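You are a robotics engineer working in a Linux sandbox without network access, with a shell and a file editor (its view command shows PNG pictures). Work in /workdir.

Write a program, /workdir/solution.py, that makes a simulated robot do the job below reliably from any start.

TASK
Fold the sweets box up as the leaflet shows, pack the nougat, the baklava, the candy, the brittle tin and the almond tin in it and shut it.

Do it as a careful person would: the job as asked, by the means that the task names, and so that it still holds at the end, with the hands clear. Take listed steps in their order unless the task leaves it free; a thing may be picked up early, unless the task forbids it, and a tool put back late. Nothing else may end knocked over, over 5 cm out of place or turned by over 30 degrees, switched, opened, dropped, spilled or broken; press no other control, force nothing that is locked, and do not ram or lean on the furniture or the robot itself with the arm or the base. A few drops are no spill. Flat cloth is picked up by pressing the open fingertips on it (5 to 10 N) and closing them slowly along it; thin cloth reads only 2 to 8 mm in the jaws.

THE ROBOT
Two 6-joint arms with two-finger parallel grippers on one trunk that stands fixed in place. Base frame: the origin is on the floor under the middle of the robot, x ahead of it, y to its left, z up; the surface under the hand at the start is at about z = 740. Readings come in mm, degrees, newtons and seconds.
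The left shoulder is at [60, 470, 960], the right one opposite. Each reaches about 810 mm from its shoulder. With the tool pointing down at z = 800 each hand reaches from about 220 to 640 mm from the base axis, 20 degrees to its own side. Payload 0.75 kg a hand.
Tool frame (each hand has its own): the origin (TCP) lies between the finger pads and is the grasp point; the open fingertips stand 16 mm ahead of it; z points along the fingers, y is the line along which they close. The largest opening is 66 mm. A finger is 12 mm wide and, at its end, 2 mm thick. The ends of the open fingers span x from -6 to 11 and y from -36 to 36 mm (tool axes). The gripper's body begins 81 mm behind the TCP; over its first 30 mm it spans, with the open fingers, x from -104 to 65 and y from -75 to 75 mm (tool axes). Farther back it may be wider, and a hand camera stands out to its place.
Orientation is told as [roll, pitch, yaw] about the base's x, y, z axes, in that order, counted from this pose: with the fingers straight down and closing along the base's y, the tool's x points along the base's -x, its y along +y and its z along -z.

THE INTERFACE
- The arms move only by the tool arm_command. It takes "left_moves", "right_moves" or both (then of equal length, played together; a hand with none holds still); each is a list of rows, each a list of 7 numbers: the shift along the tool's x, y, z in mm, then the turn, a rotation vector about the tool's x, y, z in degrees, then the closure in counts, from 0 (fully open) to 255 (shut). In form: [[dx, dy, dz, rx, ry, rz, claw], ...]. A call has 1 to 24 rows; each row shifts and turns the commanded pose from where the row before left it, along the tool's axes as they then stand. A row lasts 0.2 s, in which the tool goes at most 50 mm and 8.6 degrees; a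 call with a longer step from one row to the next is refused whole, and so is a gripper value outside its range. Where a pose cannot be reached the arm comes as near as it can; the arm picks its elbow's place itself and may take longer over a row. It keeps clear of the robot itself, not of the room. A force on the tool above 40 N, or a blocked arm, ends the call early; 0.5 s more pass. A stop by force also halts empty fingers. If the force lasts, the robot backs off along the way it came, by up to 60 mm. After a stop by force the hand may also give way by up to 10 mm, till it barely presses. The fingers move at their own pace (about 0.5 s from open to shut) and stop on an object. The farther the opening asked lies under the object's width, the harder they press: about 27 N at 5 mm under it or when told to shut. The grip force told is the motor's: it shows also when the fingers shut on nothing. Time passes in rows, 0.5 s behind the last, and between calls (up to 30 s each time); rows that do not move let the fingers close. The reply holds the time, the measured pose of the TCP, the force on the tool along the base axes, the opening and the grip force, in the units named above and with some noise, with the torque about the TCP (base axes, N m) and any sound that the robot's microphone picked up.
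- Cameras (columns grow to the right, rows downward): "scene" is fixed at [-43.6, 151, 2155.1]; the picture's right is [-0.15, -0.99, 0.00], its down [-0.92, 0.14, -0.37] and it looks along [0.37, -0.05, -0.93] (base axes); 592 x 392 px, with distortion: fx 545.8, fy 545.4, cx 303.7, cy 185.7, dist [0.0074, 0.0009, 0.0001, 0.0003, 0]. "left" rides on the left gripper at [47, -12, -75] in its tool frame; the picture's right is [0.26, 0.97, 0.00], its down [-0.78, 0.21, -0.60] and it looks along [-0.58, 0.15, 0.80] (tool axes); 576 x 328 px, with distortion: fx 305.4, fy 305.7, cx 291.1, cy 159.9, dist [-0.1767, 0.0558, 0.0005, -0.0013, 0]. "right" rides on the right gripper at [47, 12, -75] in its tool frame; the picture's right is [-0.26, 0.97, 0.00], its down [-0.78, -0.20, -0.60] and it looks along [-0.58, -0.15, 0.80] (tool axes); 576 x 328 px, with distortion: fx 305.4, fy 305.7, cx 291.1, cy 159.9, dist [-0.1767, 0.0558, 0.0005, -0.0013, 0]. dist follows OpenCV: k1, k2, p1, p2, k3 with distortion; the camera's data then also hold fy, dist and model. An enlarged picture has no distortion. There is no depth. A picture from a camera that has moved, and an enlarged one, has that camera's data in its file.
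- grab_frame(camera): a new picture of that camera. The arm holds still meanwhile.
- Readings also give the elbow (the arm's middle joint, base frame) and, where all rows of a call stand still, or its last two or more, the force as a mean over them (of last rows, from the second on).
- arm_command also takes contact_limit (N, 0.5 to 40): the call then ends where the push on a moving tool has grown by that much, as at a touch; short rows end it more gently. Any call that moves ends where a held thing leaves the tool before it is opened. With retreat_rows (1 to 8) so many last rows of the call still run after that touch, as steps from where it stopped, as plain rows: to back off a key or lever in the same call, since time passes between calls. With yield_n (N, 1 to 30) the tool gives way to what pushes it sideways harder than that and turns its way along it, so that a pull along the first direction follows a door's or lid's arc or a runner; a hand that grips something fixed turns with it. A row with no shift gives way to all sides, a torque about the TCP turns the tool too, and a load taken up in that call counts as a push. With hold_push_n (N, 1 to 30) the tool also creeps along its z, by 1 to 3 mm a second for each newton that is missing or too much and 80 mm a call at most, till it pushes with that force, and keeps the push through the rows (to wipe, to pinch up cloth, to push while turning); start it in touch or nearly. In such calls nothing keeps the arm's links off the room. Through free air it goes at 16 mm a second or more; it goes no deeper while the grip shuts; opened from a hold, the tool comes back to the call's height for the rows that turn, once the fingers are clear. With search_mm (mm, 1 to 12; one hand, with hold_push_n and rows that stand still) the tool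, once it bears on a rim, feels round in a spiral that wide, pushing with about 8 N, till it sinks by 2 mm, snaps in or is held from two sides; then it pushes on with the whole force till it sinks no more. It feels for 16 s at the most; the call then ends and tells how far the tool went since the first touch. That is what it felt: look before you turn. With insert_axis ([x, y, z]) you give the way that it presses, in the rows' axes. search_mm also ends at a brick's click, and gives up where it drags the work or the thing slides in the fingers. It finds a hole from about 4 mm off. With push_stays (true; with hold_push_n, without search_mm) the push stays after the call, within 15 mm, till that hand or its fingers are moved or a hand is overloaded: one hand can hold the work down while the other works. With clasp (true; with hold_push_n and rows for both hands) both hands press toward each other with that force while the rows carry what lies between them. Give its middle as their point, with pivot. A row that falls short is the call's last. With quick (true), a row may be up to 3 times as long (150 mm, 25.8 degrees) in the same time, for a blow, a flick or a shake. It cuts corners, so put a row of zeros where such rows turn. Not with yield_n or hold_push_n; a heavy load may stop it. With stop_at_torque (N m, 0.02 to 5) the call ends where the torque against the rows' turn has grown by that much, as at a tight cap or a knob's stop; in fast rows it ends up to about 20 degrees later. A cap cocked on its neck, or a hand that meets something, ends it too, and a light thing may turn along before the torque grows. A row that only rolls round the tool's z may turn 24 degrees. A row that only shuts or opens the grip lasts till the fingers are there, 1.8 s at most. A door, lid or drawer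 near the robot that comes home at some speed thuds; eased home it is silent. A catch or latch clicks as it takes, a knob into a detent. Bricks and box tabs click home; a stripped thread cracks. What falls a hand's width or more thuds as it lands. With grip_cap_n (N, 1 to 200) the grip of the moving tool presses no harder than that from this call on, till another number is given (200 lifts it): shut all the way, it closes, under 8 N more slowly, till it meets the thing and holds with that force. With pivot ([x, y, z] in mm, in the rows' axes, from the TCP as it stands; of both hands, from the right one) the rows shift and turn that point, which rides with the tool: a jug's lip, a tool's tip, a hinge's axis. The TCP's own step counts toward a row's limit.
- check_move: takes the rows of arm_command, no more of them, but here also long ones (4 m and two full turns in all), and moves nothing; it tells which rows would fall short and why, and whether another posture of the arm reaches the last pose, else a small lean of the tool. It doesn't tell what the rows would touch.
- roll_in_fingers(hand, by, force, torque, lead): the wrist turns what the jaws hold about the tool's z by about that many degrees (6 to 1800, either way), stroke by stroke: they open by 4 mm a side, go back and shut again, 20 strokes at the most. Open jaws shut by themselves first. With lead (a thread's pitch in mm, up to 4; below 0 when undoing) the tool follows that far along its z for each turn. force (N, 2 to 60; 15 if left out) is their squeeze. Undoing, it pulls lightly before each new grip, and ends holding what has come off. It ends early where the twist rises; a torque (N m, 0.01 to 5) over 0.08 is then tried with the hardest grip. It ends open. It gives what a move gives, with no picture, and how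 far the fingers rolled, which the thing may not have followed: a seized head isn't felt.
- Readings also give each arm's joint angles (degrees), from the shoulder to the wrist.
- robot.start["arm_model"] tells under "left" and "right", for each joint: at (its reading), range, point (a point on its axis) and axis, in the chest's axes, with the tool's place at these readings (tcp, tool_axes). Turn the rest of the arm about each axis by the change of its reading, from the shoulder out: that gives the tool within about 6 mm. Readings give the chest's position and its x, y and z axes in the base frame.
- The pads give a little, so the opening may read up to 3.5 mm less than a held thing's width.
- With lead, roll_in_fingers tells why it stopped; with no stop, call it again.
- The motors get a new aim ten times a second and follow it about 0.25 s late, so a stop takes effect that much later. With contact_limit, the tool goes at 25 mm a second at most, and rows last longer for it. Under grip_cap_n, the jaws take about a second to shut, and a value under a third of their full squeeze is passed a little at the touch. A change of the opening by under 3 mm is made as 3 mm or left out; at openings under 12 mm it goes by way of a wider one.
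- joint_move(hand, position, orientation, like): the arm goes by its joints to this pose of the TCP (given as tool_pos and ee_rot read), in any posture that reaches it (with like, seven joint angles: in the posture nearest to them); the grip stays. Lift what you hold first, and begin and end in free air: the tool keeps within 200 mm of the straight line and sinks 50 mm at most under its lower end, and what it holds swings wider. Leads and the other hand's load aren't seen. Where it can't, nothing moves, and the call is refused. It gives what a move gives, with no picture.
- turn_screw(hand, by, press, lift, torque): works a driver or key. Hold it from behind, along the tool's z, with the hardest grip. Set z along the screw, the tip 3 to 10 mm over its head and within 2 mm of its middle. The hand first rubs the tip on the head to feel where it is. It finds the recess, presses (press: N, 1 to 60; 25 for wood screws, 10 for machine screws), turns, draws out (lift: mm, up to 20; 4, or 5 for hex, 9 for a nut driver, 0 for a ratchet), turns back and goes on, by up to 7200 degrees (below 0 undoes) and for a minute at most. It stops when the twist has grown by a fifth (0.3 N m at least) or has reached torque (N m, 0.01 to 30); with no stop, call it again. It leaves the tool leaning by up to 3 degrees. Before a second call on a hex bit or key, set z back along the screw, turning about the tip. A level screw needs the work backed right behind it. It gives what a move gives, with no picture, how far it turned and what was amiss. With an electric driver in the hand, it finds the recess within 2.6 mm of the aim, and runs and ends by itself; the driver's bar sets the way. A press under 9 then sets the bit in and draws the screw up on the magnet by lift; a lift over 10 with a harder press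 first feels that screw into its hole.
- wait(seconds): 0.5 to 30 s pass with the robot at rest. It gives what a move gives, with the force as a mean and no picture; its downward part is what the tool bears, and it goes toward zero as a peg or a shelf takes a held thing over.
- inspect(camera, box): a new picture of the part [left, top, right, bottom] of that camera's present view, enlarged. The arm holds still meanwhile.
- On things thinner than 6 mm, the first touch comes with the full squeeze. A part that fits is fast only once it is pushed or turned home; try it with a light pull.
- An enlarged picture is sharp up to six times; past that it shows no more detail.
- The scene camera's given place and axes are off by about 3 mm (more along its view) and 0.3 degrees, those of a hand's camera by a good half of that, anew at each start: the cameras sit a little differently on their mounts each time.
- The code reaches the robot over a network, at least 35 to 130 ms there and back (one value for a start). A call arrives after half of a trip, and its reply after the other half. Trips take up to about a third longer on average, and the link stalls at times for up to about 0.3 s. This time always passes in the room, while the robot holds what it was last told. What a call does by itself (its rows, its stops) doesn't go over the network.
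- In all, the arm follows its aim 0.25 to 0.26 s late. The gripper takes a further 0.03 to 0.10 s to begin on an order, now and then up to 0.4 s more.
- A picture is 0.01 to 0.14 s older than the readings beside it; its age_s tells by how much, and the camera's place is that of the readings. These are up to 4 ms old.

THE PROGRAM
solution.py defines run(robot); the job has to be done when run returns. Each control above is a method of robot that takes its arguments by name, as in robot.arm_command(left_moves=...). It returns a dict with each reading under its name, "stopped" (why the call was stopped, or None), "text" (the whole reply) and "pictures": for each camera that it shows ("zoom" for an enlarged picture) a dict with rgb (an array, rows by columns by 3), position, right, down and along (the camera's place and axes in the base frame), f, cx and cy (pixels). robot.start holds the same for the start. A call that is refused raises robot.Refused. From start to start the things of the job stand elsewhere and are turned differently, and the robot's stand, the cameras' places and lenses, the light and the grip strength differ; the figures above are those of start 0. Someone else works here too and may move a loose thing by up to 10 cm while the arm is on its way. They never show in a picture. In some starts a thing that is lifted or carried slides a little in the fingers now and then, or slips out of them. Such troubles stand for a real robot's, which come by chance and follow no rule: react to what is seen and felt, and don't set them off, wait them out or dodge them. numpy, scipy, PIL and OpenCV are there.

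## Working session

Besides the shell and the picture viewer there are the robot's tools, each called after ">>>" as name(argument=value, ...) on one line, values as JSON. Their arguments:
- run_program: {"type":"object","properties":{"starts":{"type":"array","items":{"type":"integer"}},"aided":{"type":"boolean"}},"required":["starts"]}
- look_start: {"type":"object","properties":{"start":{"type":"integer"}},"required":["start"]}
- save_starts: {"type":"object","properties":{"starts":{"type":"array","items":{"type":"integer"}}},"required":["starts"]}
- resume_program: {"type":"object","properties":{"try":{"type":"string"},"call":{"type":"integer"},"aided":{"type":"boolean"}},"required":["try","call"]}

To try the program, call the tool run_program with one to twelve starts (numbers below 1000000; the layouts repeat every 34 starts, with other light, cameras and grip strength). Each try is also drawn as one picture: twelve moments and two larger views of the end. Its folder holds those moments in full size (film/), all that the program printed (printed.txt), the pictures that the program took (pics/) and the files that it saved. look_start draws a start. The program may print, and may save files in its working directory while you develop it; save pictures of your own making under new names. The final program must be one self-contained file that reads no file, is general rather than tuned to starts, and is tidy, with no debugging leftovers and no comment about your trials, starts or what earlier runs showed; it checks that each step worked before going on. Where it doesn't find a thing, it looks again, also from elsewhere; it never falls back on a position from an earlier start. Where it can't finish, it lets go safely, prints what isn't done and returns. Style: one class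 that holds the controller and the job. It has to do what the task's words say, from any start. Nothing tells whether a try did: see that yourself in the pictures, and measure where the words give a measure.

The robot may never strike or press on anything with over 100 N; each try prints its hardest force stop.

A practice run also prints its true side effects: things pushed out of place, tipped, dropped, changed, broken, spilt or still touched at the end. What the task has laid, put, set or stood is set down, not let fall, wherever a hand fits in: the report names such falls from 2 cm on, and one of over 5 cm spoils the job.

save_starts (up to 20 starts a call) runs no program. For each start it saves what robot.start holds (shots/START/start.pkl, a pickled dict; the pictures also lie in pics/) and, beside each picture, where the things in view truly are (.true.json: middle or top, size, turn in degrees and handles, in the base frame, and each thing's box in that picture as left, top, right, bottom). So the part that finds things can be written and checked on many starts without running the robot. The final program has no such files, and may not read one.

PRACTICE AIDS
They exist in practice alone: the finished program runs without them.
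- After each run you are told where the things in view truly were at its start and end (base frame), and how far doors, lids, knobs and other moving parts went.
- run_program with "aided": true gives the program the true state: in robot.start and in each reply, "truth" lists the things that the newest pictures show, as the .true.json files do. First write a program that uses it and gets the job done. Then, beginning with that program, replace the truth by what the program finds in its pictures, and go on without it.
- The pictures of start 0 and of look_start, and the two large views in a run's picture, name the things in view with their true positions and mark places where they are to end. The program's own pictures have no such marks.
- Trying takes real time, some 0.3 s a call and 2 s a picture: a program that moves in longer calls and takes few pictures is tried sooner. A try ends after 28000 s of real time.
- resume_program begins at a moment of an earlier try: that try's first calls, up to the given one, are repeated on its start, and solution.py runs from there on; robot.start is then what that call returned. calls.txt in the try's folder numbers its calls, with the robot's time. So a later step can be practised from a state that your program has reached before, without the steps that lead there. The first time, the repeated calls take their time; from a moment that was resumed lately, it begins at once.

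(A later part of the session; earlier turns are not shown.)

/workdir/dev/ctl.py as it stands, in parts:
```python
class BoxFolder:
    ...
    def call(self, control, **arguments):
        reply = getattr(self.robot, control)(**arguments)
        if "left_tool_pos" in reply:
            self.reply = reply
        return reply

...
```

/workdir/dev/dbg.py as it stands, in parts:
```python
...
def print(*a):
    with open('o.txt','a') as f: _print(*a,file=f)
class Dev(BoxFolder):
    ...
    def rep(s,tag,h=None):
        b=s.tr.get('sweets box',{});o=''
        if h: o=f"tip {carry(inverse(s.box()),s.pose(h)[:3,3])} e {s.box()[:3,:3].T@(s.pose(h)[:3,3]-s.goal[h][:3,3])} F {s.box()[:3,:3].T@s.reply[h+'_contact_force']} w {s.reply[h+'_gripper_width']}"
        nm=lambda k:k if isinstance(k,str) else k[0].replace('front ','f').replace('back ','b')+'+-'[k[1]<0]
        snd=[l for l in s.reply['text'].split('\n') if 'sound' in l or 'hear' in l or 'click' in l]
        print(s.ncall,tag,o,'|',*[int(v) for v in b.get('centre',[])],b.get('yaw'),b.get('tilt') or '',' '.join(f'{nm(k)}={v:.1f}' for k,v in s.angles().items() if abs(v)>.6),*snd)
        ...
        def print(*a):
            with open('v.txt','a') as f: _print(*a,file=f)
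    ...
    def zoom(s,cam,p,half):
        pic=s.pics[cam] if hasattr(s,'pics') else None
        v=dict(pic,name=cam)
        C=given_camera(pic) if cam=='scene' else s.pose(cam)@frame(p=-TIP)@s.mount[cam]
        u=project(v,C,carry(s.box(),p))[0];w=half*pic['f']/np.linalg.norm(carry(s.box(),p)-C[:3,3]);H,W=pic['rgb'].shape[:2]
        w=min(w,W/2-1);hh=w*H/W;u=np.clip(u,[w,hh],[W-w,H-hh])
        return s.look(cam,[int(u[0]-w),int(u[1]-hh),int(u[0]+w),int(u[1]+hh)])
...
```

```bash
cd /workdir && cat dev/job.py dev/job2.py
```

```text
    # ------------------------------------------------------------------ the card

    def width(self, hand):
        return self.reply[hand + "_gripper_width"]

    def handed(self, hand, poses):
        """+1 or -1: whether the poses suit the wrist better as they are or with the fingers swapped."""
        def merit(s):
            rolls = np.array([self.solve(hand, M @ frame(np.diag([s, s, 1])))[5] for M in poses])
            return min(25, 170 - abs(rolls).max()) - np.ptp(rolls) / 10 - abs(rolls[0] - self.motors(hand)[5]) / 30

        return max((1, -1), key=merit)

    def drag(self, hand, at, place):
        """Slide the blank to a place, with both open fingertips pressed on it at a point."""
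        options = [[self.box(p) @ frame(lean(heading, tilt), (*at, CARD)) for p in (self.place, place)]
                   for heading in range(0, 360, 15) for tilt in (0, 15, 30)]
        A, B = max(options, key=lambda g: min(25, *(self.margin(hand, M) for M in g)) - 30 * (1 + g[0][2, 2])
                   - 0.03 * abs(self.solve(hand, g[0])[5] - self.motors(hand)[5]))
        self.travel(hand, frame(p=15 * UP) @ A, opening=OPEN)
        self.move(hand, A, step=4)
        self.move(hand, B, step=8, force=(0, 0, -6), rest=2)
        self.move(hand, frame(p=20 * UP) @ B, step=10)

    def crease(self, name, along):
        """Frame of a crease on the table: x runs out over the flat panel, y along the crease."""
        _, point, axis, _ = PANELS[name]
        axis = np.r_[axis, 0.0]
        return self.box() @ frame(np.c_[np.cross(UP, axis), -axis, UP], np.r_[point, 0] + along * abs(axis))

    def pinch_pose(self, C, tilt, finger, x, z, angle, width):
        """Pose with the inner fingertip at x, z by a crease, rolled inward by angle."""
        R = turn(1, -angle) @ turn(0, tilt) @ axes(-UP, (finger, 0, 0))
        return C @ frame(R, (x, 0, z + 4.5 * abs(sin(tilt)))) @ frame(p=(0, finger * width / 2, 0))

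    def pinch(self, name, height, middle, roll=42, grip=16, press=18):
        """Start a fold: one fingertip pins the crease, the other takes the edge, and the hand rolls inward."""
        width = height * cos(self.folds.get(name, 0)) + 4
        level, wide = -np.degrees(np.arctan2(2.6, width)), min(OPEN, width + 12)
        panels = self.standing(self.folds, [name] + [n for n in PANELS if PANELS[n][0] == name])

        def merit(option):
            hand, along, tilt, finger = option
            poses = [self.pinch_pose(self.crease(name, middle + along), tilt, finger, -2.5, z, a, width)
                     for z, a in ((60, 0), (CARD, 0), (CARD, roll / 2), (CARD, roll))]
            slack = self.slack(hand, poses, (0, 0, -press))
            room = min(self.room(hand_balls(hand, M, wide), panels) for M in poses) if slack > 0 else 0
            return min(2 * slack, room, 16) - abs(tilt) / 4 - abs(along) / 15 + slack / 20

        hand, along, tilt, finger = best = max(product(HANDS, (-25, 0, 25), (-30, -20, -10, 0, 10, 20, 30), (1, -1)), key=merit)
        print('pinch', name, best, round(merit(best), 1))
        C = self.crease(name, middle + along)
        pose = partial(self.pinch_pose, C, tilt, finger)
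        self.travel(hand, pose(-2.5, 25, level, width), opening=wide)
        self.move(hand, pose(-2.5, 10, level, width), step=8)
        self.settle(hand)
        self.follow(**{hand: self.line(hand, [pose(-2.5, CARD + 1, level, width)], step=5) + self.line(hand, [pose(-2.5, CARD, level, width)], force=(0, 0, -0.6 * press, 0), start=pose(-2.5, CARD + 1, level, width))})
        self.move(hand, force=(0, 0, -press, -0.4 * finger * width), opening=0, grip=grip, rest=6)
        width = self.width(hand)
        x = carry(inverse(C) @ self.pose(hand), (0, -finger * width / 2, 0))[0]
        self.rep(f'shut x {x:.1f} g {self.reply[hand+"_finger_force"]}', hand)
        self.goal[hand] = pose(x, CARD, level, width)
        self.move(hand, pose(x, CARD, level + roll, width), force=(0, 0, -press, -finger * width / 2), step=5, rest=1)
        self.rep(f'roll {np.degrees(np.arccos(-self.pose(hand)[2,2])):.1f}', hand)
        wide = min(OPEN, self.width(hand) + 18)
        self.move(hand, pose(x, CARD, level + roll - 7, wide), force=(0, 0, -press / 3, -finger * wide / 2), opening=wide, rest=1)
        self.move(hand, pose(x - 2, CARD + 6, level + roll / 3, OPEN), pose(x - 2, CARD + 60, level + roll / 3, OPEN), opening=OPEN, grip=200)

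    # ------------------------------------------------------------------ planning

    def standing(self, folds, skip=()):
        """The panels that are off the table, as (map from the base frame, low corner, high corner)."""
        found = []
        for name, F in panel_frames(folds).items():
            outline = np.array(PANELS[name][3], float)
            if name not in skip and carry(F, np.c_[outline, 0 * outline[:, 0]])[:, 2].max() > 4:
                found.append((inverse(self.box() @ F), np.r_[outline.min(0), 0], np.r_[outline.max(0), CARD]))
        return found

    def room(self, balls, panels, touching=()):
        """Least gap from a hand to table, trunk and panels; the fingers may touch the last named."""
        centre, radius, depth = balls[:, :3], balls[:, 3], balls[:, 4]
        weight = np.maximum(1, 70 / (depth + 20))
        gaps = [(centre[:, 2] - radius - TABLE - CARD)[depth > 40],
                (np.hypot(np.maximum(centre[:, 0] - 165, 0), np.maximum(825 - centre[:, 2], 0)) - radius)[depth < 200]]
        for group, part in ((panels, depth > 0), (touching, depth > 70)):
            for F, low, high in group:
                p = carry(F, centre)
                gaps.append(((np.linalg.norm(p - np.clip(p, low, high), axis=1) - radius) * weight)[part])
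        return min(gap.min() for gap in gaps)

    def slack(self, hand, poses, forces):
        """Degrees that the nearest joint has left along poses at which the fingertips push with forces."""
        q = np.array([self.solve(hand, M) for M in poses])
        if abs(np.diff(q, axis=0, prepend=q[:1])).max() > 100 or (q > JOINT_HIGH).any() or (q < JOINT_LOW).any():
            return -1.0
        q = np.r_[q, q + [joint_loads(hand, *pair)[1] / SERVO for pair in zip(q, np.broadcast_to(forces, (len(q), 3)))]]
        return min(((q - JOINT_LOW) * (1, 1, 1, 1, 0.4, 0.5)).min(), ((JOINT_HIGH - q) * (1, 1, 1, 1, 1, 0.5)).min())

    def holds(self, hand, spots, scenes, force):
        """Ways to press both fingertips on the card at one of the spots, as (merit, pose, opening, balls), best first."""
        found = []
        for spot, worth in spots:
            for heading in range(-110, 31, 20):
                for tilt in (0, 15, 25, 35, 45):
                    for roll in (0, 180):
                        R = lean(heading * SIDE[hand], tilt, roll)
                        M = frame(R, carry(self.box(), (*spot, CARD + 4.5 * sin(tilt))))
                        slack = self.slack(hand, [M], force)
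                        if slack > 2:
                            for opening in (OPEN, 40):
                                balls = hand_balls(hand, M, opening)
                                room = min(self.room(balls, scene) for scene in scenes)
                                found.append((min(slack * 2, room, 18), worth - tilt / 15 + opening / 15, M, opening, balls))
        return sorted(found, key=lambda o: -o[0] - o[1])

    def pair(self, works, holds):
        """The way to work and the way to hold that suit each other best."""
        best = (-np.inf, None, None)
        for work in works:
            for hold in holds:
                if min(work[0], hold[0]) + work[1] + hold[1] > best[0]:
                    room = min(work[0], hold[0], room_between(work[-1], hold[-1]) - 10)
                    best = max(best, (room + work[1] + hold[1], work, hold, room), key=lambda b: b[0])
        return best

    # ------------------------------------------------------------------ two hands

    def back_off(self, M, distance):
        return frame(p=distance * unit(UP - M[:3, 2])) @ M

    def press_down(self, hand, M, opening, force):
        """Put both fingertips on the card and keep them pressed."""
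        self.travel(hand, self.back_off(M, 65), opening=opening)
        self.move(hand, frame(p=6 * UP) @ M, step=12)
        self.settle(hand)
        self.follow(**{hand: self.line(hand, [M], step=3) + [(M, opening, (0, 0, -6))]})
        self.goal[hand] = M = self.pose(hand)
        self.follow(**{hand: [(M, opening, np.multiply(force, k)) for k in (0.6, 0.85, 1)]})
        self.rep('press', hand)
        short = -force[2] - self.reply[hand + "_contact_force"][2]
        if abs(short) > 3:
            self.follow(**{hand: [(M, opening, force - 0.8 * short * UP)]})

    def let_up(self, hand):
        M, push = self.goal[hand], np.array(self.push[hand], float)
        path = [(M, self.opening(hand), push * k) for k in (0.6, 0.3, 0)]
        self.follow(**{hand: path + self.line(hand, [frame(p=8 * UP) @ M, self.back_off(M, 70)], step=15)})

    def plan(self, courses, marks, spots, moving):
        """Choose among (hand, worth, course) and among the spots to hold the card at."""
        family = set(moving) | {n for n in PANELS if PANELS[n][0] in moving}
        others, best = self.standing(self.folds, family), (-np.inf, None)
        own = [self.standing({**self.folds, **courses[0][2](u).folds}, set(PANELS) - family) for u in marks]
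        for hand in {c[0] for c in courses}:
            works = []
            for _, worth, course in (c for c in courses if c[0] == hand):
                steps = [course(u) for u in marks]
                slack = self.slack(hand, [s.pose for s in steps], [1.5 * s.force for s in steps])
                if slack > 2:
                    balls = [hand_balls(hand, step.pose, step.opening) for step in steps]
                    room = min(self.room(b, others, o) for b, o in zip(balls, own))
                    works.append((min(2 * slack, room, 18), worth, hand, course, np.vstack(balls)))
            holds = self.holds(OTHER[hand], spots, [others + o for o in own], (0, 0, -21))
            best = max(best, self.pair(sorted(works, key=lambda o: -o[0] - o[1]), holds), key=lambda b: b[0])
        if best[1] is None or best[3] < 0:
            raise Failed(f"no room for both hands at the {moving[0]}")
        _, work, hold, room = best
        print('plan', moving, round(room, 1), np.round(work[:2], 1), work[2], [a for a in work[3].args if np.ndim(a) == 0] if 0 else work[3](marks[0]).pose[:3, 2], np.round(hold[:2], 1), carry(inverse(self.box()), hold[2][:3, 3]), hold[2][:3, 2], hold[3])
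        return work[2], work[3], hold[2], hold[3]

    def engage(self, hand, step, hold, spread, opening=0):
        """Hold the card down with the other hand and bring the working one to its first step."""
        push = unit(step.force * (1, 1, 0))
        wide = frame(p=-push * (3 if opening else 7)) @ step.pose
        self.travel(hand, self.back_off(wide, 120), opening=max(opening, step.opening))
        self.press_down(OTHER[hand], hold, spread, -2 * push - 21 * UP)
        self.move(hand, self.back_off(wide, 55 if opening else 25), step=20)
        self.move(hand, wide, step=8)
        self.settle(hand, 1.5)
        self.move(hand, step.pose, step=4, opening=step.opening)

    def play(self, hand, steps, gain=1.0):
        return self.follow(**{hand: [(s.pose, s.opening, (*(gain * s.force), s.finger * s.opening / 2)) for s in steps]})

    def steer(self, hand, course, start, goal, stride=12):
        """Push along a course, by as much force as it takes to keep up; tells how far it got, and the gain."""
        marks = np.arange(start, goal + 20.0)
        track = np.array([carry(s.pose, (0, s.finger * s.opening / 2, 0)) for s in map(course, marks)])
        at, gain, finger = start, 1.0, course(start).finger
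        while at < goal - 1 and gain < 2.6:
            aim = min(goal + 1, at + stride)
            if not self.play(hand, [course((at + aim) / 2), course(aim)], gain):
                break
            tip = carry(self.pose(hand), (0, finger * self.width(hand) / 2, 0))
            miss = np.linalg.norm(track - tip, axis=1)
            at = marks[miss.argmin()]
            gain = max(0.4, gain + 0.04 * (aim - at))
            self.say(f'aim {aim:.0f} got {at:.0f} off {miss.min():.1f} gain {gain:.2f}', hand)
            if miss.min() > 9:
                break
        self.rep(f'got {at:.0f} off {miss.min():.1f} gain {gain:.2f}', hand)
        return at, gain

    def ease(self, hand, course, at, gain, spring=17):
        """Let a bent panel spring back gently, and take the hand off."""
        rest = 0.65 * (at - spring)
        self.folds.update(course(rest).folds)
        self.follow(**{hand: [(s.pose, s.opening, (*(max(0, 0.7 * gain * (u - rest) / (at - rest)) * s.force), 0))
                              for u in np.linspace(at, rest - 6, 10) for s in [course(u)]]})
        self.rep('eased', hand)
        self.move(hand, opening=self.opening(hand) + 12)
        self.move(hand, self.goal[hand] @ frame(p=(0, 0, -45)), self.back_off(self.goal[hand], 85), step=15)

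    def bend_step(self, name, height, torque, C, out, tilt, finger, angle):
        """One finger's inner face behind a panel that stands at angle."""
        along, normal = np.array([cos(angle), 0, sin(angle)]), np.array([sin(angle), 0, -cos(angle)])
        out = np.interp(angle, (40, 100), (out, min(out, 5)))
        up = along if angle > 84 - out else np.array([sin(out + 6), 0, cos(out + 6)])
        tip = height * along + CARD / 2 * (normal + UP) - BITE * up
        tip[2] = max(tip[2], 4 + 4.5 * abs(sin(tilt)))
        opening = np.interp(angle, (30, 90), (36, 22))
        R = turn(1, out) @ turn(0, tilt) @ axes(-UP, (finger, 0, 0))
        lever = np.interp(angle, (75, 90), (height, height - BITE))
        rise = np.interp(angle, (15, 60, 90, 160), (35, 5, 0, -70))
        force = C[:3, :3] @ np.array([-cos(rise), 0, sin(rise)]) * torque / lever / sin(angle + rise)
        return Step(C @ frame(R, tip) @ frame(p=(0, -finger * opening / 2, 0)), opening, force, finger, {name: angle})

    def bend(self, name, height, middle, goal, torque=220, dwell=0):
        """Fold a half raised panel over to goal while the other hand holds the card down."""
        start = self.folds[name]
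        courses = [(hand, out / 5 - abs(tilt) / 15, partial(self.bend_step, name, height, torque, self.crease(name, middle + a), out, tilt, finger))
                   for hand in HANDS for a in (-15, 15) for out in (0, 10, 20) for tilt in (-40, -30, -15, 0, 15, 30, 40) for finger in (1, -1)]
        C = inverse(self.box()) @ self.crease(name, middle)
        spots = [(carry(C, (-d, 0, 0))[:2], -d / 12) for d in (85, 100, 115)]
        hand, course, *hold = self.plan(courses, np.linspace(start, goal, 5), spots, [name])
        self.engage(hand, course(start), *hold)
        at, gain = self.steer(hand, course, start, goal)
        if dwell:
            self.call("wait", seconds=dwell)
        self.ease(hand, course, at, gain)
        self.let_up(OTHER[hand])
        self.rep('free', hand)

    def ear_step(self, name, tilted, finger, angle):
        """One finger's inner face low behind an ear that has turned by angle."""
        end = np.sign(PANELS[name][1][1])
        F = self.box() @ panel_frames({**self.folds, name: angle})[name]
        inward = unit(F[:3, 2] * (1, 1, 0))
        facing = turn(2, name[1] * end * np.interp(angle, (0, 150), (8, -12))) @ inward
        R = axes(tilted[:, 2], -finger * facing)
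        tip = carry(F, (94.5 * name[1], np.interp(angle, (60, 140), (128, 133)) * end, -0.5))
        tip[2] = TABLE + np.interp(angle, (30, 150), (17, 10))
        opening = np.interp(angle, (120, 150), (9, 5)) + 38 * max(0, tilted[:, 2] @ inward)
        return Step(frame(R, tip) @ frame(p=(0, -finger * opening / 2, 0)), opening, 1.5 * inward, finger, {name: angle})

    def tuck(self, name, goal):
        """Turn an ear inward."""
        start, inward = self.folds.get(name, 0), -name[1] * self.box()[:3, 0]
        away = -np.sign(PANELS[name][1][1])
        courses = [(hand, -tilt / 4 + 40 * min(0, R[:, 2] @ inward, R[:, 2] @ unit(inward + away * self.box()[:3, 1])),
                    partial(self.ear_step, name, R, finger))
                   for hand in HANDS for heading, tilt in [(0, 0), *product((-60, -90, -120), (8, 16, 24))]
                   for R in [lean(heading * SIDE[hand], tilt)] for finger in (1, -1)]
        spots = [((0, away * d), -d / 12) for d in (10, 30)]
        hand, course, *hold = self.plan(courses, np.linspace(start, goal, 5), spots, [name])
        self.engage(hand, course(start), *hold, opening=26)
        at, gain = self.steer(hand, course, start, goal, 18)
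        self.call("wait", seconds=8)
        self.ease(hand, course, at, gain)
        self.let_up(OTHER[hand])
        self.rep('free', hand)

    def roll_step(self, set_angle, along, tilt, finger, angle):
        """The fingers behind the front wall, its rim and the inner wall, which have turned by angle in all."""
        folds = {"front": np.clip(angle - set_angle, 0, 90), "rim": np.clip(angle - set_angle - 90, 0, 90)}
        folds["inner"] = angle - folds["front"] - folds["rim"]
        C = self.crease("front", along)
        F = inverse(C) @ self.box() @ panel_frames(folds)["inner"]
        tip = carry(F, (along, -141 - np.interp(angle, (120, 180), (36, 31)), np.interp(angle, (90, 180, 220), (-3, -1, 0))))
        out = np.interp(angle, (20, 60, 180, 270), (32, 38, 38, 0))
        if angle < 60:
            edge = carry(F, (along, -190, 0))
            tip = np.minimum(1, (60 - angle) / 20) * (edge - BITE * np.array([sin(out - 20), 0, cos(out - 20)]) - tip + (3, 0, 0)) + tip
            tip[2] = max(tip[2], 4)
        opening = np.interp(angle, (70, 150), (0, 50)) if angle < 165 else (CARD / 2 - tip[0]) / cos(out)
        opening = max(opening, np.interp(angle, (150, 165, 180), (50, 52, 0)) * (angle > 150))
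        rise = np.interp(angle, (15, 60, 105, 180, 225, 270), (45, 25, 0, -55, -40, -20))
        size = np.interp(angle, (15, 100, 115, 180, 270), (2.5, 2.5, 5, 7, 6))
        R = turn(1, out) @ turn(0, tilt) @ axes(-UP, (-finger, 0, 0))
        force = C[:3, :3] @ np.array([-cos(rise), 0, sin(rise)]) * size
        return Step(C @ frame(R, tip) @ frame(p=(0, -finger * opening / 2, 0)), opening, force, finger, folds)

    def roll_over(self):
        """Raise the front wall and roll the inner wall over the ears."""
        start = self.folds.get("inner", 0) + self.folds.get("rim", 0)
        courses = [(hand, -abs(tilt) / 5, partial(self.roll_step, start, 0, tilt, finger))
                   for hand in HANDS for tilt in (-20, -10, 0, 10, 20) for finger in (1, -1)]
        spots = [((0, d), -d / 12) for d in (20, 40)]
        hand, course, *hold = self.plan(courses, (start, 60, 105, 150, 190, 230, 270), spots, ["front", "rim"])
        self.engage(hand, course(start), *hold)
        at, gain = self.steer(hand, course, start, 180, 12)
        self.mark('roll')
        assert at > 177
        for u in range(190, 271, 10):
            self.play(hand, [course(u - 5), course(u)])
            self.rep(f'v {u}', hand)
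        self.zoom('scene', (0, -84, 30), 130)
        self.move(hand, opening=0, force=self.push[hand], rest=3)
        self.rep('shut', hand)
        self.move(hand, opening=30, rest=2)
        self.move(hand, self.back_off(self.goal[hand], 75), step=15)
        self.let_up(OTHER[hand])
        self.rep('free', hand)
```

```bash
cd /workdir && cat dev/dbg.py dev/e1.py dev/off.py mk.sh last.sh dev/tr.py; ls runs
```

```text
import pickle,os,time
np.set_printoptions(precision=1,suppress=True,linewidth=220)
SHORT={'left side':('side',-1),'right side':('side',1),'left front ear':('front ear',-1),'right front ear':('front ear',1),'left back ear':('back ear',-1),'right back ear':('back ear',1),'left lid wing':('wing',-1),'right lid wing':('wing',1),'front wall':'front','wall top':'rim','inner wall':'inner','back wall':'back','lid':'lid','lid flap':'flap'}
_print=print
def print(*a):
    with open('o.txt','a') as f: _print(*a,file=f)
class Dev(BoxFolder):
    def __init__(s,robot,state=None):
        s.log=[];s.tr={};s.ncall=0
        if state:
            s.__dict__.update(pickle.load(open('/workdir/runs/'+state,'rb')));s.robot=robot;s.log=[]
            if 'left_tool_pos' in robot.start: s.reply=robot.start
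        else: BoxFolder.__init__(s,robot)
        s.note(robot.start)
    def note(s,r):
        s.now={t['name']:t for t in r.get('truth') or []};s.tr.update(s.now)
    def call(s,control,**k):
        r=BoxFolder.call(s,control,**k);s.ncall+=1;s.note(r)
        s.log.append((control,k,{a:b for a,b in r.items() if a!='pictures'},{h:s.goal[h].copy() for h in HANDS},s.place.copy(),dict(s.folds)))
        return r
    def mark(s,name):
        pickle.dump({k:v for k,v in s.__dict__.items() if k not in('robot','log')},open(name+'.pkl','wb'));print('MARK',name,'call',s.ncall,'t',s.reply['clock'])
    def angles(s):
        return {SHORT[n[11:]]:t['now'] for n,t in s.now.items() if 'now' in t}
    def rep(s,tag,h=None):
        b=s.tr.get('sweets box',{});o=''
        if h: o=f"tip {carry(inverse(s.box()),s.pose(h)[:3,3])} e {s.box()[:3,:3].T@(s.pose(h)[:3,3]-s.goal[h][:3,3])} F {s.box()[:3,:3].T@s.reply[h+'_contact_force']} w {s.reply[h+'_gripper_width']}"
        nm=lambda k:k if isinstance(k,str) else k[0].replace('front ','f').replace('back ','b')+'+-'[k[1]<0]
        snd=[l for l in s.reply['text'].split('\n') if 'sound' in l or 'hear' in l or 'click' in l]
        print(s.ncall,tag,o,'|',*[int(v) for v in b.get('centre',[])],b.get('yaw'),b.get('tilt') or '',' '.join(f'{nm(k)}={v:.1f}' for k,v in s.angles().items() if abs(v)>.6),*snd)
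    def say(s,*a):
        global print
        p=print
        def print(*a):
            with open('v.txt','a') as f: _print(*a,file=f)
        s.rep(*a);print=p
    def finish(s):
        pickle.dump(s.log,open('log.pkl','wb'));s.mark('end')
    def zoom(s,cam,p,half):
        pic=s.pics[cam] if hasattr(s,'pics') else None
        v=dict(pic,name=cam)
        C=given_camera(pic) if cam=='scene' else s.pose(cam)@frame(p=-TIP)@s.mount[cam]
        u=project(v,C,carry(s.box(),p))[0];w=half*pic['f']/np.linalg.norm(carry(s.box(),p)-C[:3,3]);H,W=pic['rgb'].shape[:2]
        w=min(w,W/2-1);hh=w*H/W;u=np.clip(u,[w,hh],[W-w,H-hh])
        return s.look(cam,[int(u[0]-w),int(u[1]-hh),int(u[0]+w),int(u[1]+hh)])
def run(robot):
    s=Dev(robot,STATE)
    if not STATE: s.pics=robot.start['pictures']
    try: exp(s)
    except Exception:
        import traceback;print(traceback.format_exc()[-700:])
    finally: s.finish()
PIV={'front':(0,-84),'rim':(0,-134),'inner':(0,-140.8),'back':(0,84),'lid':(0,134.2),'flap':(0,292.2)}
for _s in(1,-1): PIV.update({('side',_s):(84*_s,0),('front ear',_s):(109.7*_s,-80.8),('back ear',_s):(109.7*_s,80.8),('wing',_s):(79.6*_s,213.4)})
def truth_place(s):
    s.folds.update(s.angles());F=panel_frames(s.folds);A=[(0,0)];P=[s.now['sweets box']['centre'][:2]] if 'sweets box' in s.now else []
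    if not P: A=[]
    known=s.angles()
    for n,t in s.now.items():
        if 'pivot' in t:
            k=SHORT[n[11:]];p=PANELS[k][0];ok=True
            while p!='floor': ok&=p in known;p=PANELS[p][0]
            if ok: A.append(carry(F[PANELS[k][0]],(*PIV[k],1.5))[:2]);P.append(t['pivot'][:2])
    A=np.array(A,float);P=np.array(P,float)
    if len(A)<3: print('few truth');return
    a,p=A-A.mean(0),P-P.mean(0);yaw=np.degrees(np.arctan2((a[:,0]*p[:,1]-a[:,1]*p[:,0]).sum(),(a*p).sum()))
    s.place=np.r_[(P-A@turn(2,yaw)[:2,:2].T).mean(0),yaw]
def tipat(R,p,finger=0,w=66):
    "pose of the midpoint when the finger on side `finger` of tool y is at p"
    return frame(R,p)@frame(p=(0,-finger*w/2,0))
def fingers(s,h):
    w=s.reply[h+'_gripper_width'];return np.round([carry(inverse(s.box())@s.pose(h),(0,k*w/2,0)) for k in(-1,1)],1).tolist()
def fix(s):
    s.look('scene');s.folds.update({SHORT[n[11:]]:t['now'] for n,t in s.tr.items() if 'now' in t});truth_place(s);s.rep(f'fix {s.place}')
def homes(s): s.follow(**{h:s.swing(h,s.home(h)) for h in HANDS})
STATE='030_start11/sides.pkl'
def exp(s):
    fix(s)
    for k in (-1,1):
        s.tuck(('front ear',k),154)
        homes(s);fix(s)
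    s.mark('ears')
    assert min(s.folds['front ear',k] for k in(1,-1))>60
    s.pinch('inner',49,0)
    homes(s);fix(s);s.mark('b')
    s.roll_over()
    homes(s);fix(s)
# offline: load a marked state without a robot
import sys,time
exec(open('/workdir/solution.py').read())
print=_print
def load(f):
    s=Dev.__new__(Dev);s.__dict__.update(pickle.load(open('/workdir/runs/'+f,'rb')));return s
#!/bin/bash
cd /workdir; (for f in head ctl "$@"; do cat dev/$f.py; done) > solution.py; python3 -c "import ast;ast.parse(open('solution.py').read())"
#!/bin/bash
cd /workdir; n=$(ls runs | sed 's/_.*//' | sort | tail -1); for d in runs/${n}_*; do echo == $d; cat $d/o.txt; tail -5 $d/printed.txt; done; date
exec(open('/workdir/dev/off.py').read())
import glob
d=sorted(glob.glob('/workdir/runs/*'))[-1] if sys.argv[1]=='-' else '/workdir/runs/'+sys.argv[1]
log=pickle.load(open(d+'/log.pkl','rb'));s=load(d.split('/')[-1]+'/end.pkl');n0=s.ncall-len(log)
for i,(c,k,r,goal,place,folds) in enumerate(log):
    n=n0+i+1
    if int(sys.argv[2])<=n<=int(sys.argv[3]) and 'left_tool_pos' in r:
        s.reply=r;s.goal=goal;s.place=place;s.note(r);s.ncall=n
        for h in HANDS:
            if h+'_moves' in k: s.rep(f"{r['clock']} {h[0]}{len(k[h+'_moves'])} z{(s.box()[:3,:3].T@s.pose(h)[:3,2]*10).round()}",h)
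002_start1
003_start0
005_start0
006_start0
007_start0
008_start0
008_start11
009_start11
010_start11
011_start11
012_start11
013_start11
014_start11
015_start11
016_start11
017_start11
018_start11
019_start11
020_start11
021_start11
022_start11
023_start11
024_start11
025_start11
026_start11
027_start11
028_start11
029_start11
030_start11
031_start11
032_start11
```

```bash
cd /workdir && ls pics start0/pics shots/11 shots/11/pics runs/031_start11 runs/031_start11/pics | head -120; cat runs/031_start11/o.txt | tail -40
```

```text
pics:
m.png

runs/031_start11:
b.pkl
calls.txt
ears.pkl
end.pkl
film
film.png
log.pkl
o.txt
pics
printed.txt
roll.pkl
solution.py
v.txt

runs/031_start11/pics:
181_scene.json
181_scene.png
182_scene.json
182_scene.png
213_scene.json
213_scene.png
245_scene.json
245_scene.png
255_scene.json
255_scene.png
296_zoom.json
296_zoom.png
307_zoom.json
307_zoom.png
313_scene.json
313_scene.png

shots/11:
pics
start.pkl

shots/11/pics:
000_left.json
000_left.png
000_left.true.json
000_right.json
000_right.png
000_right.true.json
000_scene.json
000_scene.png
000_scene.true.json

start0/pics:
000_left.json
000_left.png
000_right.json
000_right.png
000_scene.json
000_scene.png
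144 fix [397.5 -73.9   3.6]  | 397 -74 741 4.0  fear-=-6.1 fear+=-12.4 side-=84.0
plan [('front ear', -1)] 6.5 [ 7.6 -2. ] right [ 0.   0.1 -1. ] [ 7.1 -0.4] [ 0.  30.   5.6] [ 0.2 -0.5 -0.8] 66.0
152 press tip [-0.1 27.7  6.6] e [ 0.   0.  -0.1] F [ 3.3 -1.5 17.5] w 65.9 | 398 -75 741 4.0  side-=84.0 side+=86.9 bear-=-6.1 bear+=-12.4 fear-=-6.1
166 got 142 off 1.0 gain 0.48 tip [-57.7 -39.7  13.5] e [-1.1  2.3 -0.1] F [ 3.9  2.3 -1.4] w 11.8 | 398 -75 741 4.0  fear-=147.1 side-=82.5 side+=86.8 bear-=-6.1 bear+=-12.4
170 free tip [-37.8 -87.3 100.9] e [0.2 0.1 2.1] F [-0.2  0.5 -2.7] w 25.6 | 398 -74 741 4.0  fear-=75.9 bear-=-6.1 side-=82.6 side+=86.8 bear+=-12.4
172 fix [398.  -74.2   3.4]  | 398 -74 741 4.0  fear-=75.9 fear+=-12.4 side-=82.6
plan [('front ear', 1)] 7.4 [7.4 0. ] right [ 0.  0. -1.] [9.7 0.6] [ 0.  10.   6.2] [ 0.  -0.7 -0.7] 66.0
180 press tip [0.9 8.7 7.9] e [ 0.2 -0.2 -0.3] F [ 0.4 -4.  17.8] w 65.9 | 398 -75 741 4.0  side+=86.8 side-=82.6 fear-=75.9 fear+=-12.4 bear+=-12.4 bear-=-6.1
196 got 142 off 3.2 gain 0.70 tip [ 57.5 -43.1  15.8] e [2.5 0.1 2.8] F [-4.6 -3.7  0.6] w 9.4 | 398 -74 741 4.0  fear+=140.6 side+=80.4 side-=82.6 fear-=75.9 bear+=-12.4 bear-=-6.1
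200 free tip [ 38.6 -84.9  97.7] e [ 1.2 -0.8 -0.3] F [-0.3 -0.3 -1.9] w 21.4 | 398 -74 741 4.0  fear+=74.6 side+=80.0 side-=82.6 bear+=-12.4 bear-=-6.1 fear-=75.9
202 fix [397.9 -74.2   3.6]  | 398 -74 741 4.0  fear-=75.9 fear+=74.6 side-=82.6
MARK ears call 202 t 297.5
pinch inner ('right', 0, 0, -1) 8.0
207 shut x -0.4 g 15.0 tip [   1.  -167.1    1.8] e [ 1.  -2.1  0.1] F [-0.7  0.1 17.6] w 53.1 | 398 -78 742 4.0  rim=0.9 fear+=74.4 fear-=75.7 side+=80.0 side-=82.6
208 roll 39.5 tip [   0.8 -162.7   19.5] e [ 0.8 -1.6 -0.3] F [-1.4 -2.  20. ] w 44.1 | 398 -76 742 4.0  inner=38.9 rim=4.1 fear+=74.3 fear-=75.6 side+=80.0 side-=82.6
212 fix [399.  -71.9   3.6]  | 399 -72 742 4.0  fear-=75.6 inner=13.7 fear+=74.3 side-=82.6
MARK b call 212 t 312.5
plan ['front', 'rim'] 16.5 [16.5  0. ] right [-0.   0.5 -0.8] [17.2 -0.3] [ 0.  20.   6.2] [ 0.  -0.7 -0.7] 66.0
220 press tip [ 0.8 18.2  8.1] e [-0.  -0.1 -0.3] F [ 1.4 -0.9 18.6] w 65.9 | 399 -73 741 4.0  side+=80.0 side-=82.6 bear-=-6.1 bear+=-12.4 fear+=74.3 fear-=75.6 inner=13.7
250 got 178 off 1.9 gain 3.07 tip [  2.  -65.4  42.2] e [2.  0.4 2.4] F [ -4.1 -15.3  22.7] w 49.1 | 399 -72 741 4.0  rim=16.4 inner=72.5 front=94.7 fear+=121.4 fear-=121.4 side+=79.1 side-=79.0 bear+=-12.3
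MARK roll call 251 t 356.5
stopped: stopped in row 2 (right hand): the held thing left the tool; the commanded pose is now the measured one
252 v 190 tip [  2.8 -67.2  45.1] e [0. 0. 0.] F [-3.8 -4.7  7.8] w 42.4 | 399 -72 741 4.0  rim=10.8 inner=79.4 front=94.3 fear+=120.5 fear-=120.3 side+=79.5 side-=79.3 bear+=-12.3
253 v 200 tip [  6.5 -59.7  43.8] e [ 6.5  6.6 11.9] F [-5.  -9.4 23. ] w 44.9 | 403 -65 741 3.0  rim=15.1 inner=79.0 front=92.6 fear+=105.1 fear-=104.1 side-=80.1 side+=80.3 bear-=-6.0
254 v 210 tip [  7.5 -57.5  44.7] e [ 7.5  9.8 15.7] F [-5.6 -8.2 22.8] w 42.0 | 404 -63 741 3.0  rim=13.2 inner=83.5 front=92.3 fear+=104.3 fear-=103.4 side-=80.8 side+=81.0 bear-=-6.0
255 v 220 tip [  7.8 -57.2  45.1] e [ 7.8 11.7 18.8] F [-6.6 -9.5 26.5] w 39.9 | 404 -62 741 3.0  rim=11.8 inner=87.4 front=92.0 fear+=103.5 fear-=102.5 side-=81.4 side+=81.7 bear-=-6.0
256 v 230 tip [  8.  -57.7  45. ] e [ 8.  13.  20.8] F [-8.4 -9.7 27.4] w 37.8 | 404 -62 741 3.0  rim=7.3 inner=94.8 front=91.7 fear+=101.9 fear-=100.9 side-=82.0 side+=82.3 bear-=-6.0
257 v 240 tip [  8.  -58.1  44.7] e [ 8.  14.7 22.2] F [ -8.5 -10.   26.4] w 35.9 | 404 -62 741 3.0  rim=4.8 inner=100.9 front=91.4 fear+=100.4 fear-=99.4 side-=82.8 side+=83.2 bear-=-6.0
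258 v 250 tip [  5.4 -63.6  28.4] e [ 5.4 11.7  7. ] F [-0.2 -3.4 11.2] w 22.9 | 404 -60 741 3.0  inner=125.3 rim=22.5 front=90.3 fear+=89.8 fear-=89.8 side-=85.9 side+=86.2 bear-=-6.0
259 v 260 tip [  5.3 -66.   26.6] e [ 5.3 11.9  5.9] F [ 1.6 -3.   8.2] w 18.1 | 404 -60 741 3.0  inner=124.8 rim=33.4 front=90.4 fear+=89.9 fear-=89.9 side-=86.7 side+=86.7 bear-=-6.0
260 v 270 tip [  4.  -68.7  25.1] e [ 4.  11.8  4.6] F [ 1.3 -3.   5.7] w 12.6 | 403 -60 741 3.0  inner=123.3 rim=46.7 front=90.5 fear+=89.9 fear-=89.9 side-=87.2 side+=87.2 bear-=-6.0
262 shut tip [  3.2 -70.2  24.7] e [ 3.2 10.3  4.2] F [ 2.4 -1.1  2.3] w 8.2 | 403 -60 742 3.0  inner=122.5 rim=56.4 front=90.6 fear+=90.0 fear-=90.0 side-=87.5 side+=87.5 bear-=-6.0
265 free tip [ -1.2 -79.6  91.1] e [-1.2  0.9 -4.4] F [-0.5  0.1 -2.2] w 30.0 | 402 -78 742 3.0  inner=71.2 rim=25.6 front=54.1 fear-=83.5 fear+=85.1 side+=86.7 bear+=-12.3 side-=84.4
267 fix [402.  -77.8   3. ]  | 402 -78 742 3.0  inner=71.2 rim=25.6 fear-=83.5 front=54.1 fear+=85.1 side-=84.4
MARK end call 267 t 379.1
```

View /workdir/start0/pics/000_scene.png

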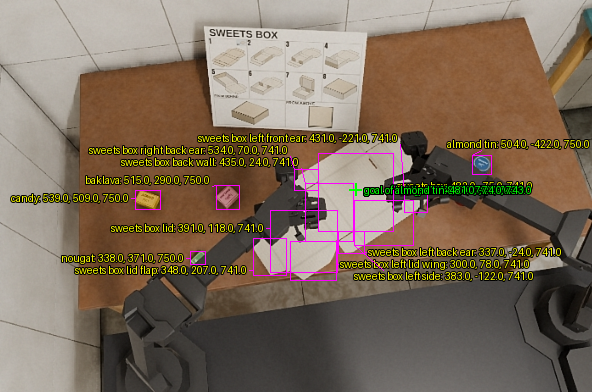

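```bash
cd /workdir && cat > dev/e1.py <<'EOF'
STATE='031_start11/roll.pkl'
def exp(s):
    s.ncall=262
    s.rep('start','right')
    for i in range(9):
        s.call('arm_command',right_moves=[[0,0,3,0,0,0,255],[0,0,0,0,0,0,255]])
        s.rep(f'down {i} g {s.reply["right_finger_force"]}','right')
        if s.reply['stopped']: print(s.reply['stopped']);break
    s.zoom('scene',(0,-84,30),130)
    for i in range(3):
        s.call('arm_command',right_moves=[[0,0,0,0,0,0,215-20*i],[0,0,0,0,0,0,215-20*i]])
        s.rep(f'open {i}','right')
EOF
./mk.sh job job2 dbg e1; sed -n '258,268p' runs/031_start11/calls.txt | cut -c1-200
```

```text
258 366.4 s arm_command
259 367.9 s arm_command
260 369.4 s arm_command
261 369.5 s inspect
262 370.9 s arm_command
263 372.1 s arm_command
264 373.9 s arm_command
265 376.3 s arm_command
266 379.1 s arm_command
267 379.2 s grab_frame
```

>>> resume_program(try="031_start11", call=262, aided=true)

```text
start 11: the program ran to its end; ended at 384 s after 13 calls; force stops 0; side effects: gift box is still touched; gift box inner is still touched; picture: runs/033_start11/film.png
truly, at the start (base frame, mm): sweets box middle [406.0, 5.0, 741.0], turned 2.0 degrees; nougat middle [379.0, 410.0, 750.0], turned -50.0 degrees; sweets box inside top [406.0, 7.0, 743.0], turned 2.0 degrees; baklava middle [578.0, 377.0, 750.0], turned 137.0 degrees; candy middle [650.0, 348.0, 750.0], turned -89.0 degrees; brittle tin middle [679.0, -324.0, 750.0], turned 46.0 degrees; almond tin middle [353.0, -310.0, 750.0], turned 44.0 degrees; sweets box left front ear middle [301.0, -109.0, 741.0], turned to -0.0 degrees (shut 90.0, open 0.0); sweets box front wall middle [410.0, -104.0, 741.0], turned to -0.0 degrees (shut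 90.0, open 0.0); sweets box left side middle [297.0, 1.0, 741.0], turned to 0.0 degrees (shut 90.0, open 0.0); sweets box wall top middle [411.0, -132.0, 741.0], turned to -0.0 degrees (shut 90.0, open 0.0); sweets box inner wall middle [412.0, -160.0, 741.0], turned to -0.0 degrees (shut 90.0, open 0.0); sweets box right front ear middle [519.0, -101.0, 741.0], turned to -0.0 degrees (shut 90.0, open 0.0); sweets box left back ear middle [293.0, 110.0, 741.0], turned to 0.0 degrees (shut 90.0, open 0.0); sweets box right side middle [515.0, 9.0, 741.0], turned to 0.0 degrees (shut 90.0, open 0.0); sweets box back wall middle [402.0, 114.0, 741.0], turned to -0.0 degrees (shut 90.0, open 0.0)
truly, at the end (base frame, mm): sweets box middle [403.0, -53.0, 741.0], turned 4.0 degrees; nougat middle [379.0, 410.0, 750.0], turned -50.0 degrees; sweets box inside top [403.0, -52.0, 743.0], turned 4.0 degrees; baklava middle [578.0, 377.0, 750.0], turned 137.0 degrees; candy middle [650.0, 348.0, 750.0], turned -89.0 degrees; brittle tin middle [679.0, -324.0, 750.0], turned 46.0 degrees; almond tin middle [353.0, -310.0, 750.0], turned 44.0 degrees; sweets box front wall middle [409.0, -137.0, 767.0], turned to 90.4 degrees (shut 90.0, open 0.0); sweets box inner wall middle [409.0, -129.0, 771.0], turned to 120.2 degrees (shut 90.0, open 0.0); sweets box wall top middle [409.0, -134.0, 794.0], turned to 53.7 degrees (shut 90.0, open 0.0); sweets box left side middle [318.0, -59.0, 767.0], turned to 87.7 degrees (shut 90.0, open 0.0); sweets box right side middle [488.0, -47.0, 767.0], turned to 87.9 degrees (shut 90.0, open 0.0); sweets box back wall middle [395.0, 56.0, 742.0], turned to 0.0 degrees (shut 90.0, open 0.0); sweets box left back ear middle [308.0, 49.0,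 766.0], turned to -6.0 degrees (shut 90.0, open 0.0); sweets box right back ear middle [486.0, 61.0, 766.0], turned to -12.3 degrees (shut 90.0, open 0.0); sweets box lid middle [388.0, 159.0, 742.0], turned to -0.0 degrees (shut 90.0, open 0.0)
truly, parts that move: sweets box left front ear turns from 90 (shut) to 0 (open) degrees: -0 at the start, -6.1 to 147.1 on the way, 89.8 at the end; sweets box front wall turns from 90 (shut) to 0 (open) degrees: -0 at the start, -0.3 to 95.3 on the way, 90.4 at the end; sweets box left side turns from 90 (shut) to 0 (open) degrees: 0 at the start, 0 to 87.9 on the way, 87.7 at the end; sweets box wall top turns from 90 (shut) to 0 (open) degrees: -0 at the start, -0.5 to 60 on the way, 53.7 at the end; sweets box inner wall turns from 90 (shut) to 0 (open) degrees: -0 at the start, -0.4 to 125.3 on the way, 120.2 at the end; sweets box right front ear turns from 90 (shut) to 0 (open) degrees: -0 at the start, -12.4 to 140.6 on the way, 89.8 at the end; sweets box left back ear turns from 90 (shut) to 0 (open) degrees: 0 at the start, -6.1 to 0 on the way, -6 at the end; sweets box right side turns from 90 (shut) to 0 (open) degrees: 0 at the start, 0 to 88.1 on the way, 87.9 at the end
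```

```bash
cd /workdir && ./last.sh
```

```text
== runs/033_start11
262 start tip [  3.1 -70.2  24.8] e [  3.1  -4.4 -15. ] F [ 3.5 -1.6  2.1] w 8.2 | 403 -60 742 3.0  inner=122.5 rim=56.4 front=90.6 fear+=90.0 fear-=90.0 side-=87.5 side+=87.5 bear-=-6.0
263 down 0 g 29.4 tip [  3.1 -70.2  24.7] e [  3.1  -4.4 -15.1] F [ 1.6 -2.3  5.2] w 8.0 | 403 -60 742 3.0  inner=121.5 rim=57.8 front=90.6 fear+=90.0 fear-=90.0 side-=87.6 side+=87.6 bear-=-6.0
264 down 1 g 30.2 tip [  3.1 -70.1  24.6] e [  3.1  -4.3 -15.2] F [-1.2 -4.7  9.9] w 8.0 | 403 -60 742 3.0  inner=121.1 rim=58.2 front=90.5 fear+=90.0 fear-=90.0 side-=87.7 side+=87.7 bear-=-6.0
265 down 2 g 30.2 tip [  3.1 -70.   24.5] e [  3.1  -4.2 -15.3] F [-2.1 -5.4 13.1] w 8.0 | 403 -60 742 3.0  inner=120.9 rim=58.5 front=90.5 fear+=90.0 fear-=90.0 side-=87.7 side+=87.7 bear-=-6.0
266 down 3 g 30.7 tip [  3.2 -70.   24.4] e [  3.2  -4.1 -15.4] F [-4.4 -7.1 18.1] w 8.0 | 403 -60 742 3.0  inner=120.6 rim=58.8 front=90.5 fear+=90.0 fear-=90.0 side-=87.8 side+=87.8 bear-=-6.0
267 down 4 g 30.3 tip [  3.3 -69.9  24.4] e [  3.3  -4.  -15.4] F [-5.8 -9.8 22.5] w 8.0 | 403 -60 742 3.0  inner=120.4 rim=59.0 front=90.5 fear+=90.0 fear-=90.0 side-=87.8 side+=87.8 bear-=-6.0
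268 down 5 g 30.4 tip [  3.5 -69.7  24.1] e [  3.5  -3.9 -15.7] F [ -8.3 -10.7  25.5] w 8.0 | 403 -59 742 3.0  inner=120.1 rim=59.3 front=90.5 fear+=90.0 fear-=90.0 side-=87.8 side+=87.8 bear-=-6.0
269 down 6 g 30.8 tip [  4.7 -68.4  23.9] e [  4.7  -2.6 -15.9] F [ -7.8 -11.2  28. ] w 8.2 | 403 -58 742 3.0  inner=119.9 rim=59.5 front=90.5 fear+=90.0 fear-=90.0 side-=87.9 side+=87.9 bear-=-6.0
270 down 7 g 30.6 tip [  5.  -68.   23.9] e [  5.   -2.1 -15.9] F [-10.7 -11.6  31.9] w 8.2 | 404 -58 742 3.0  inner=119.7 rim=59.8 front=90.5 fear+=90.0 fear-=90.0 side-=87.9 side+=87.9 bear-=-6.0
271 down 8 g 30.8 tip [  5.9 -66.8  24. ] e [  5.9  -1.  -15.8] F [-10.1 -12.3  33.3] w 8.2 | 404 -56 742 3.0  inner=119.5 front=90.5 rim=60.0 fear+=90.0 fear-=90.0 side-=87.9 side+=87.9 bear-=-6.0
273 open 0 tip [  0.3 -63.3   3.2] e [  0.3   2.5 -36.6] F [-0.2 -3.1  9.5] w 12.6 | 403 -55 741 4.0  front=90.4 inner=121.3 rim=53.0 fear-=89.9 fear+=89.9 side-=87.7 side+=87.9 bear-=-6.0
274 open 1 tip [  0.4 -63.8   3.1] e [  0.4   2.  -36.7] F [ 0.  -3.2 10. ] w 15.1 | 403 -54 741 4.0  front=90.4 inner=120.6 rim=53.7 fear-=89.9 fear+=89.9 side-=87.7 side+=87.9 bear-=-6.0
275 open 2 tip [  0.5 -65.1   3.3] e [  0.5   0.7 -36.5] F [-0.1 -2.6  9.5] w 19.7 | 403 -53 741 4.0  front=90.4 inner=120.2 rim=53.7 fear-=89.8 fear+=89.8 side-=87.7 side+=87.9 bear-=-6.0
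MARK end call 275 t 383.7
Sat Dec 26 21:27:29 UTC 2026
```

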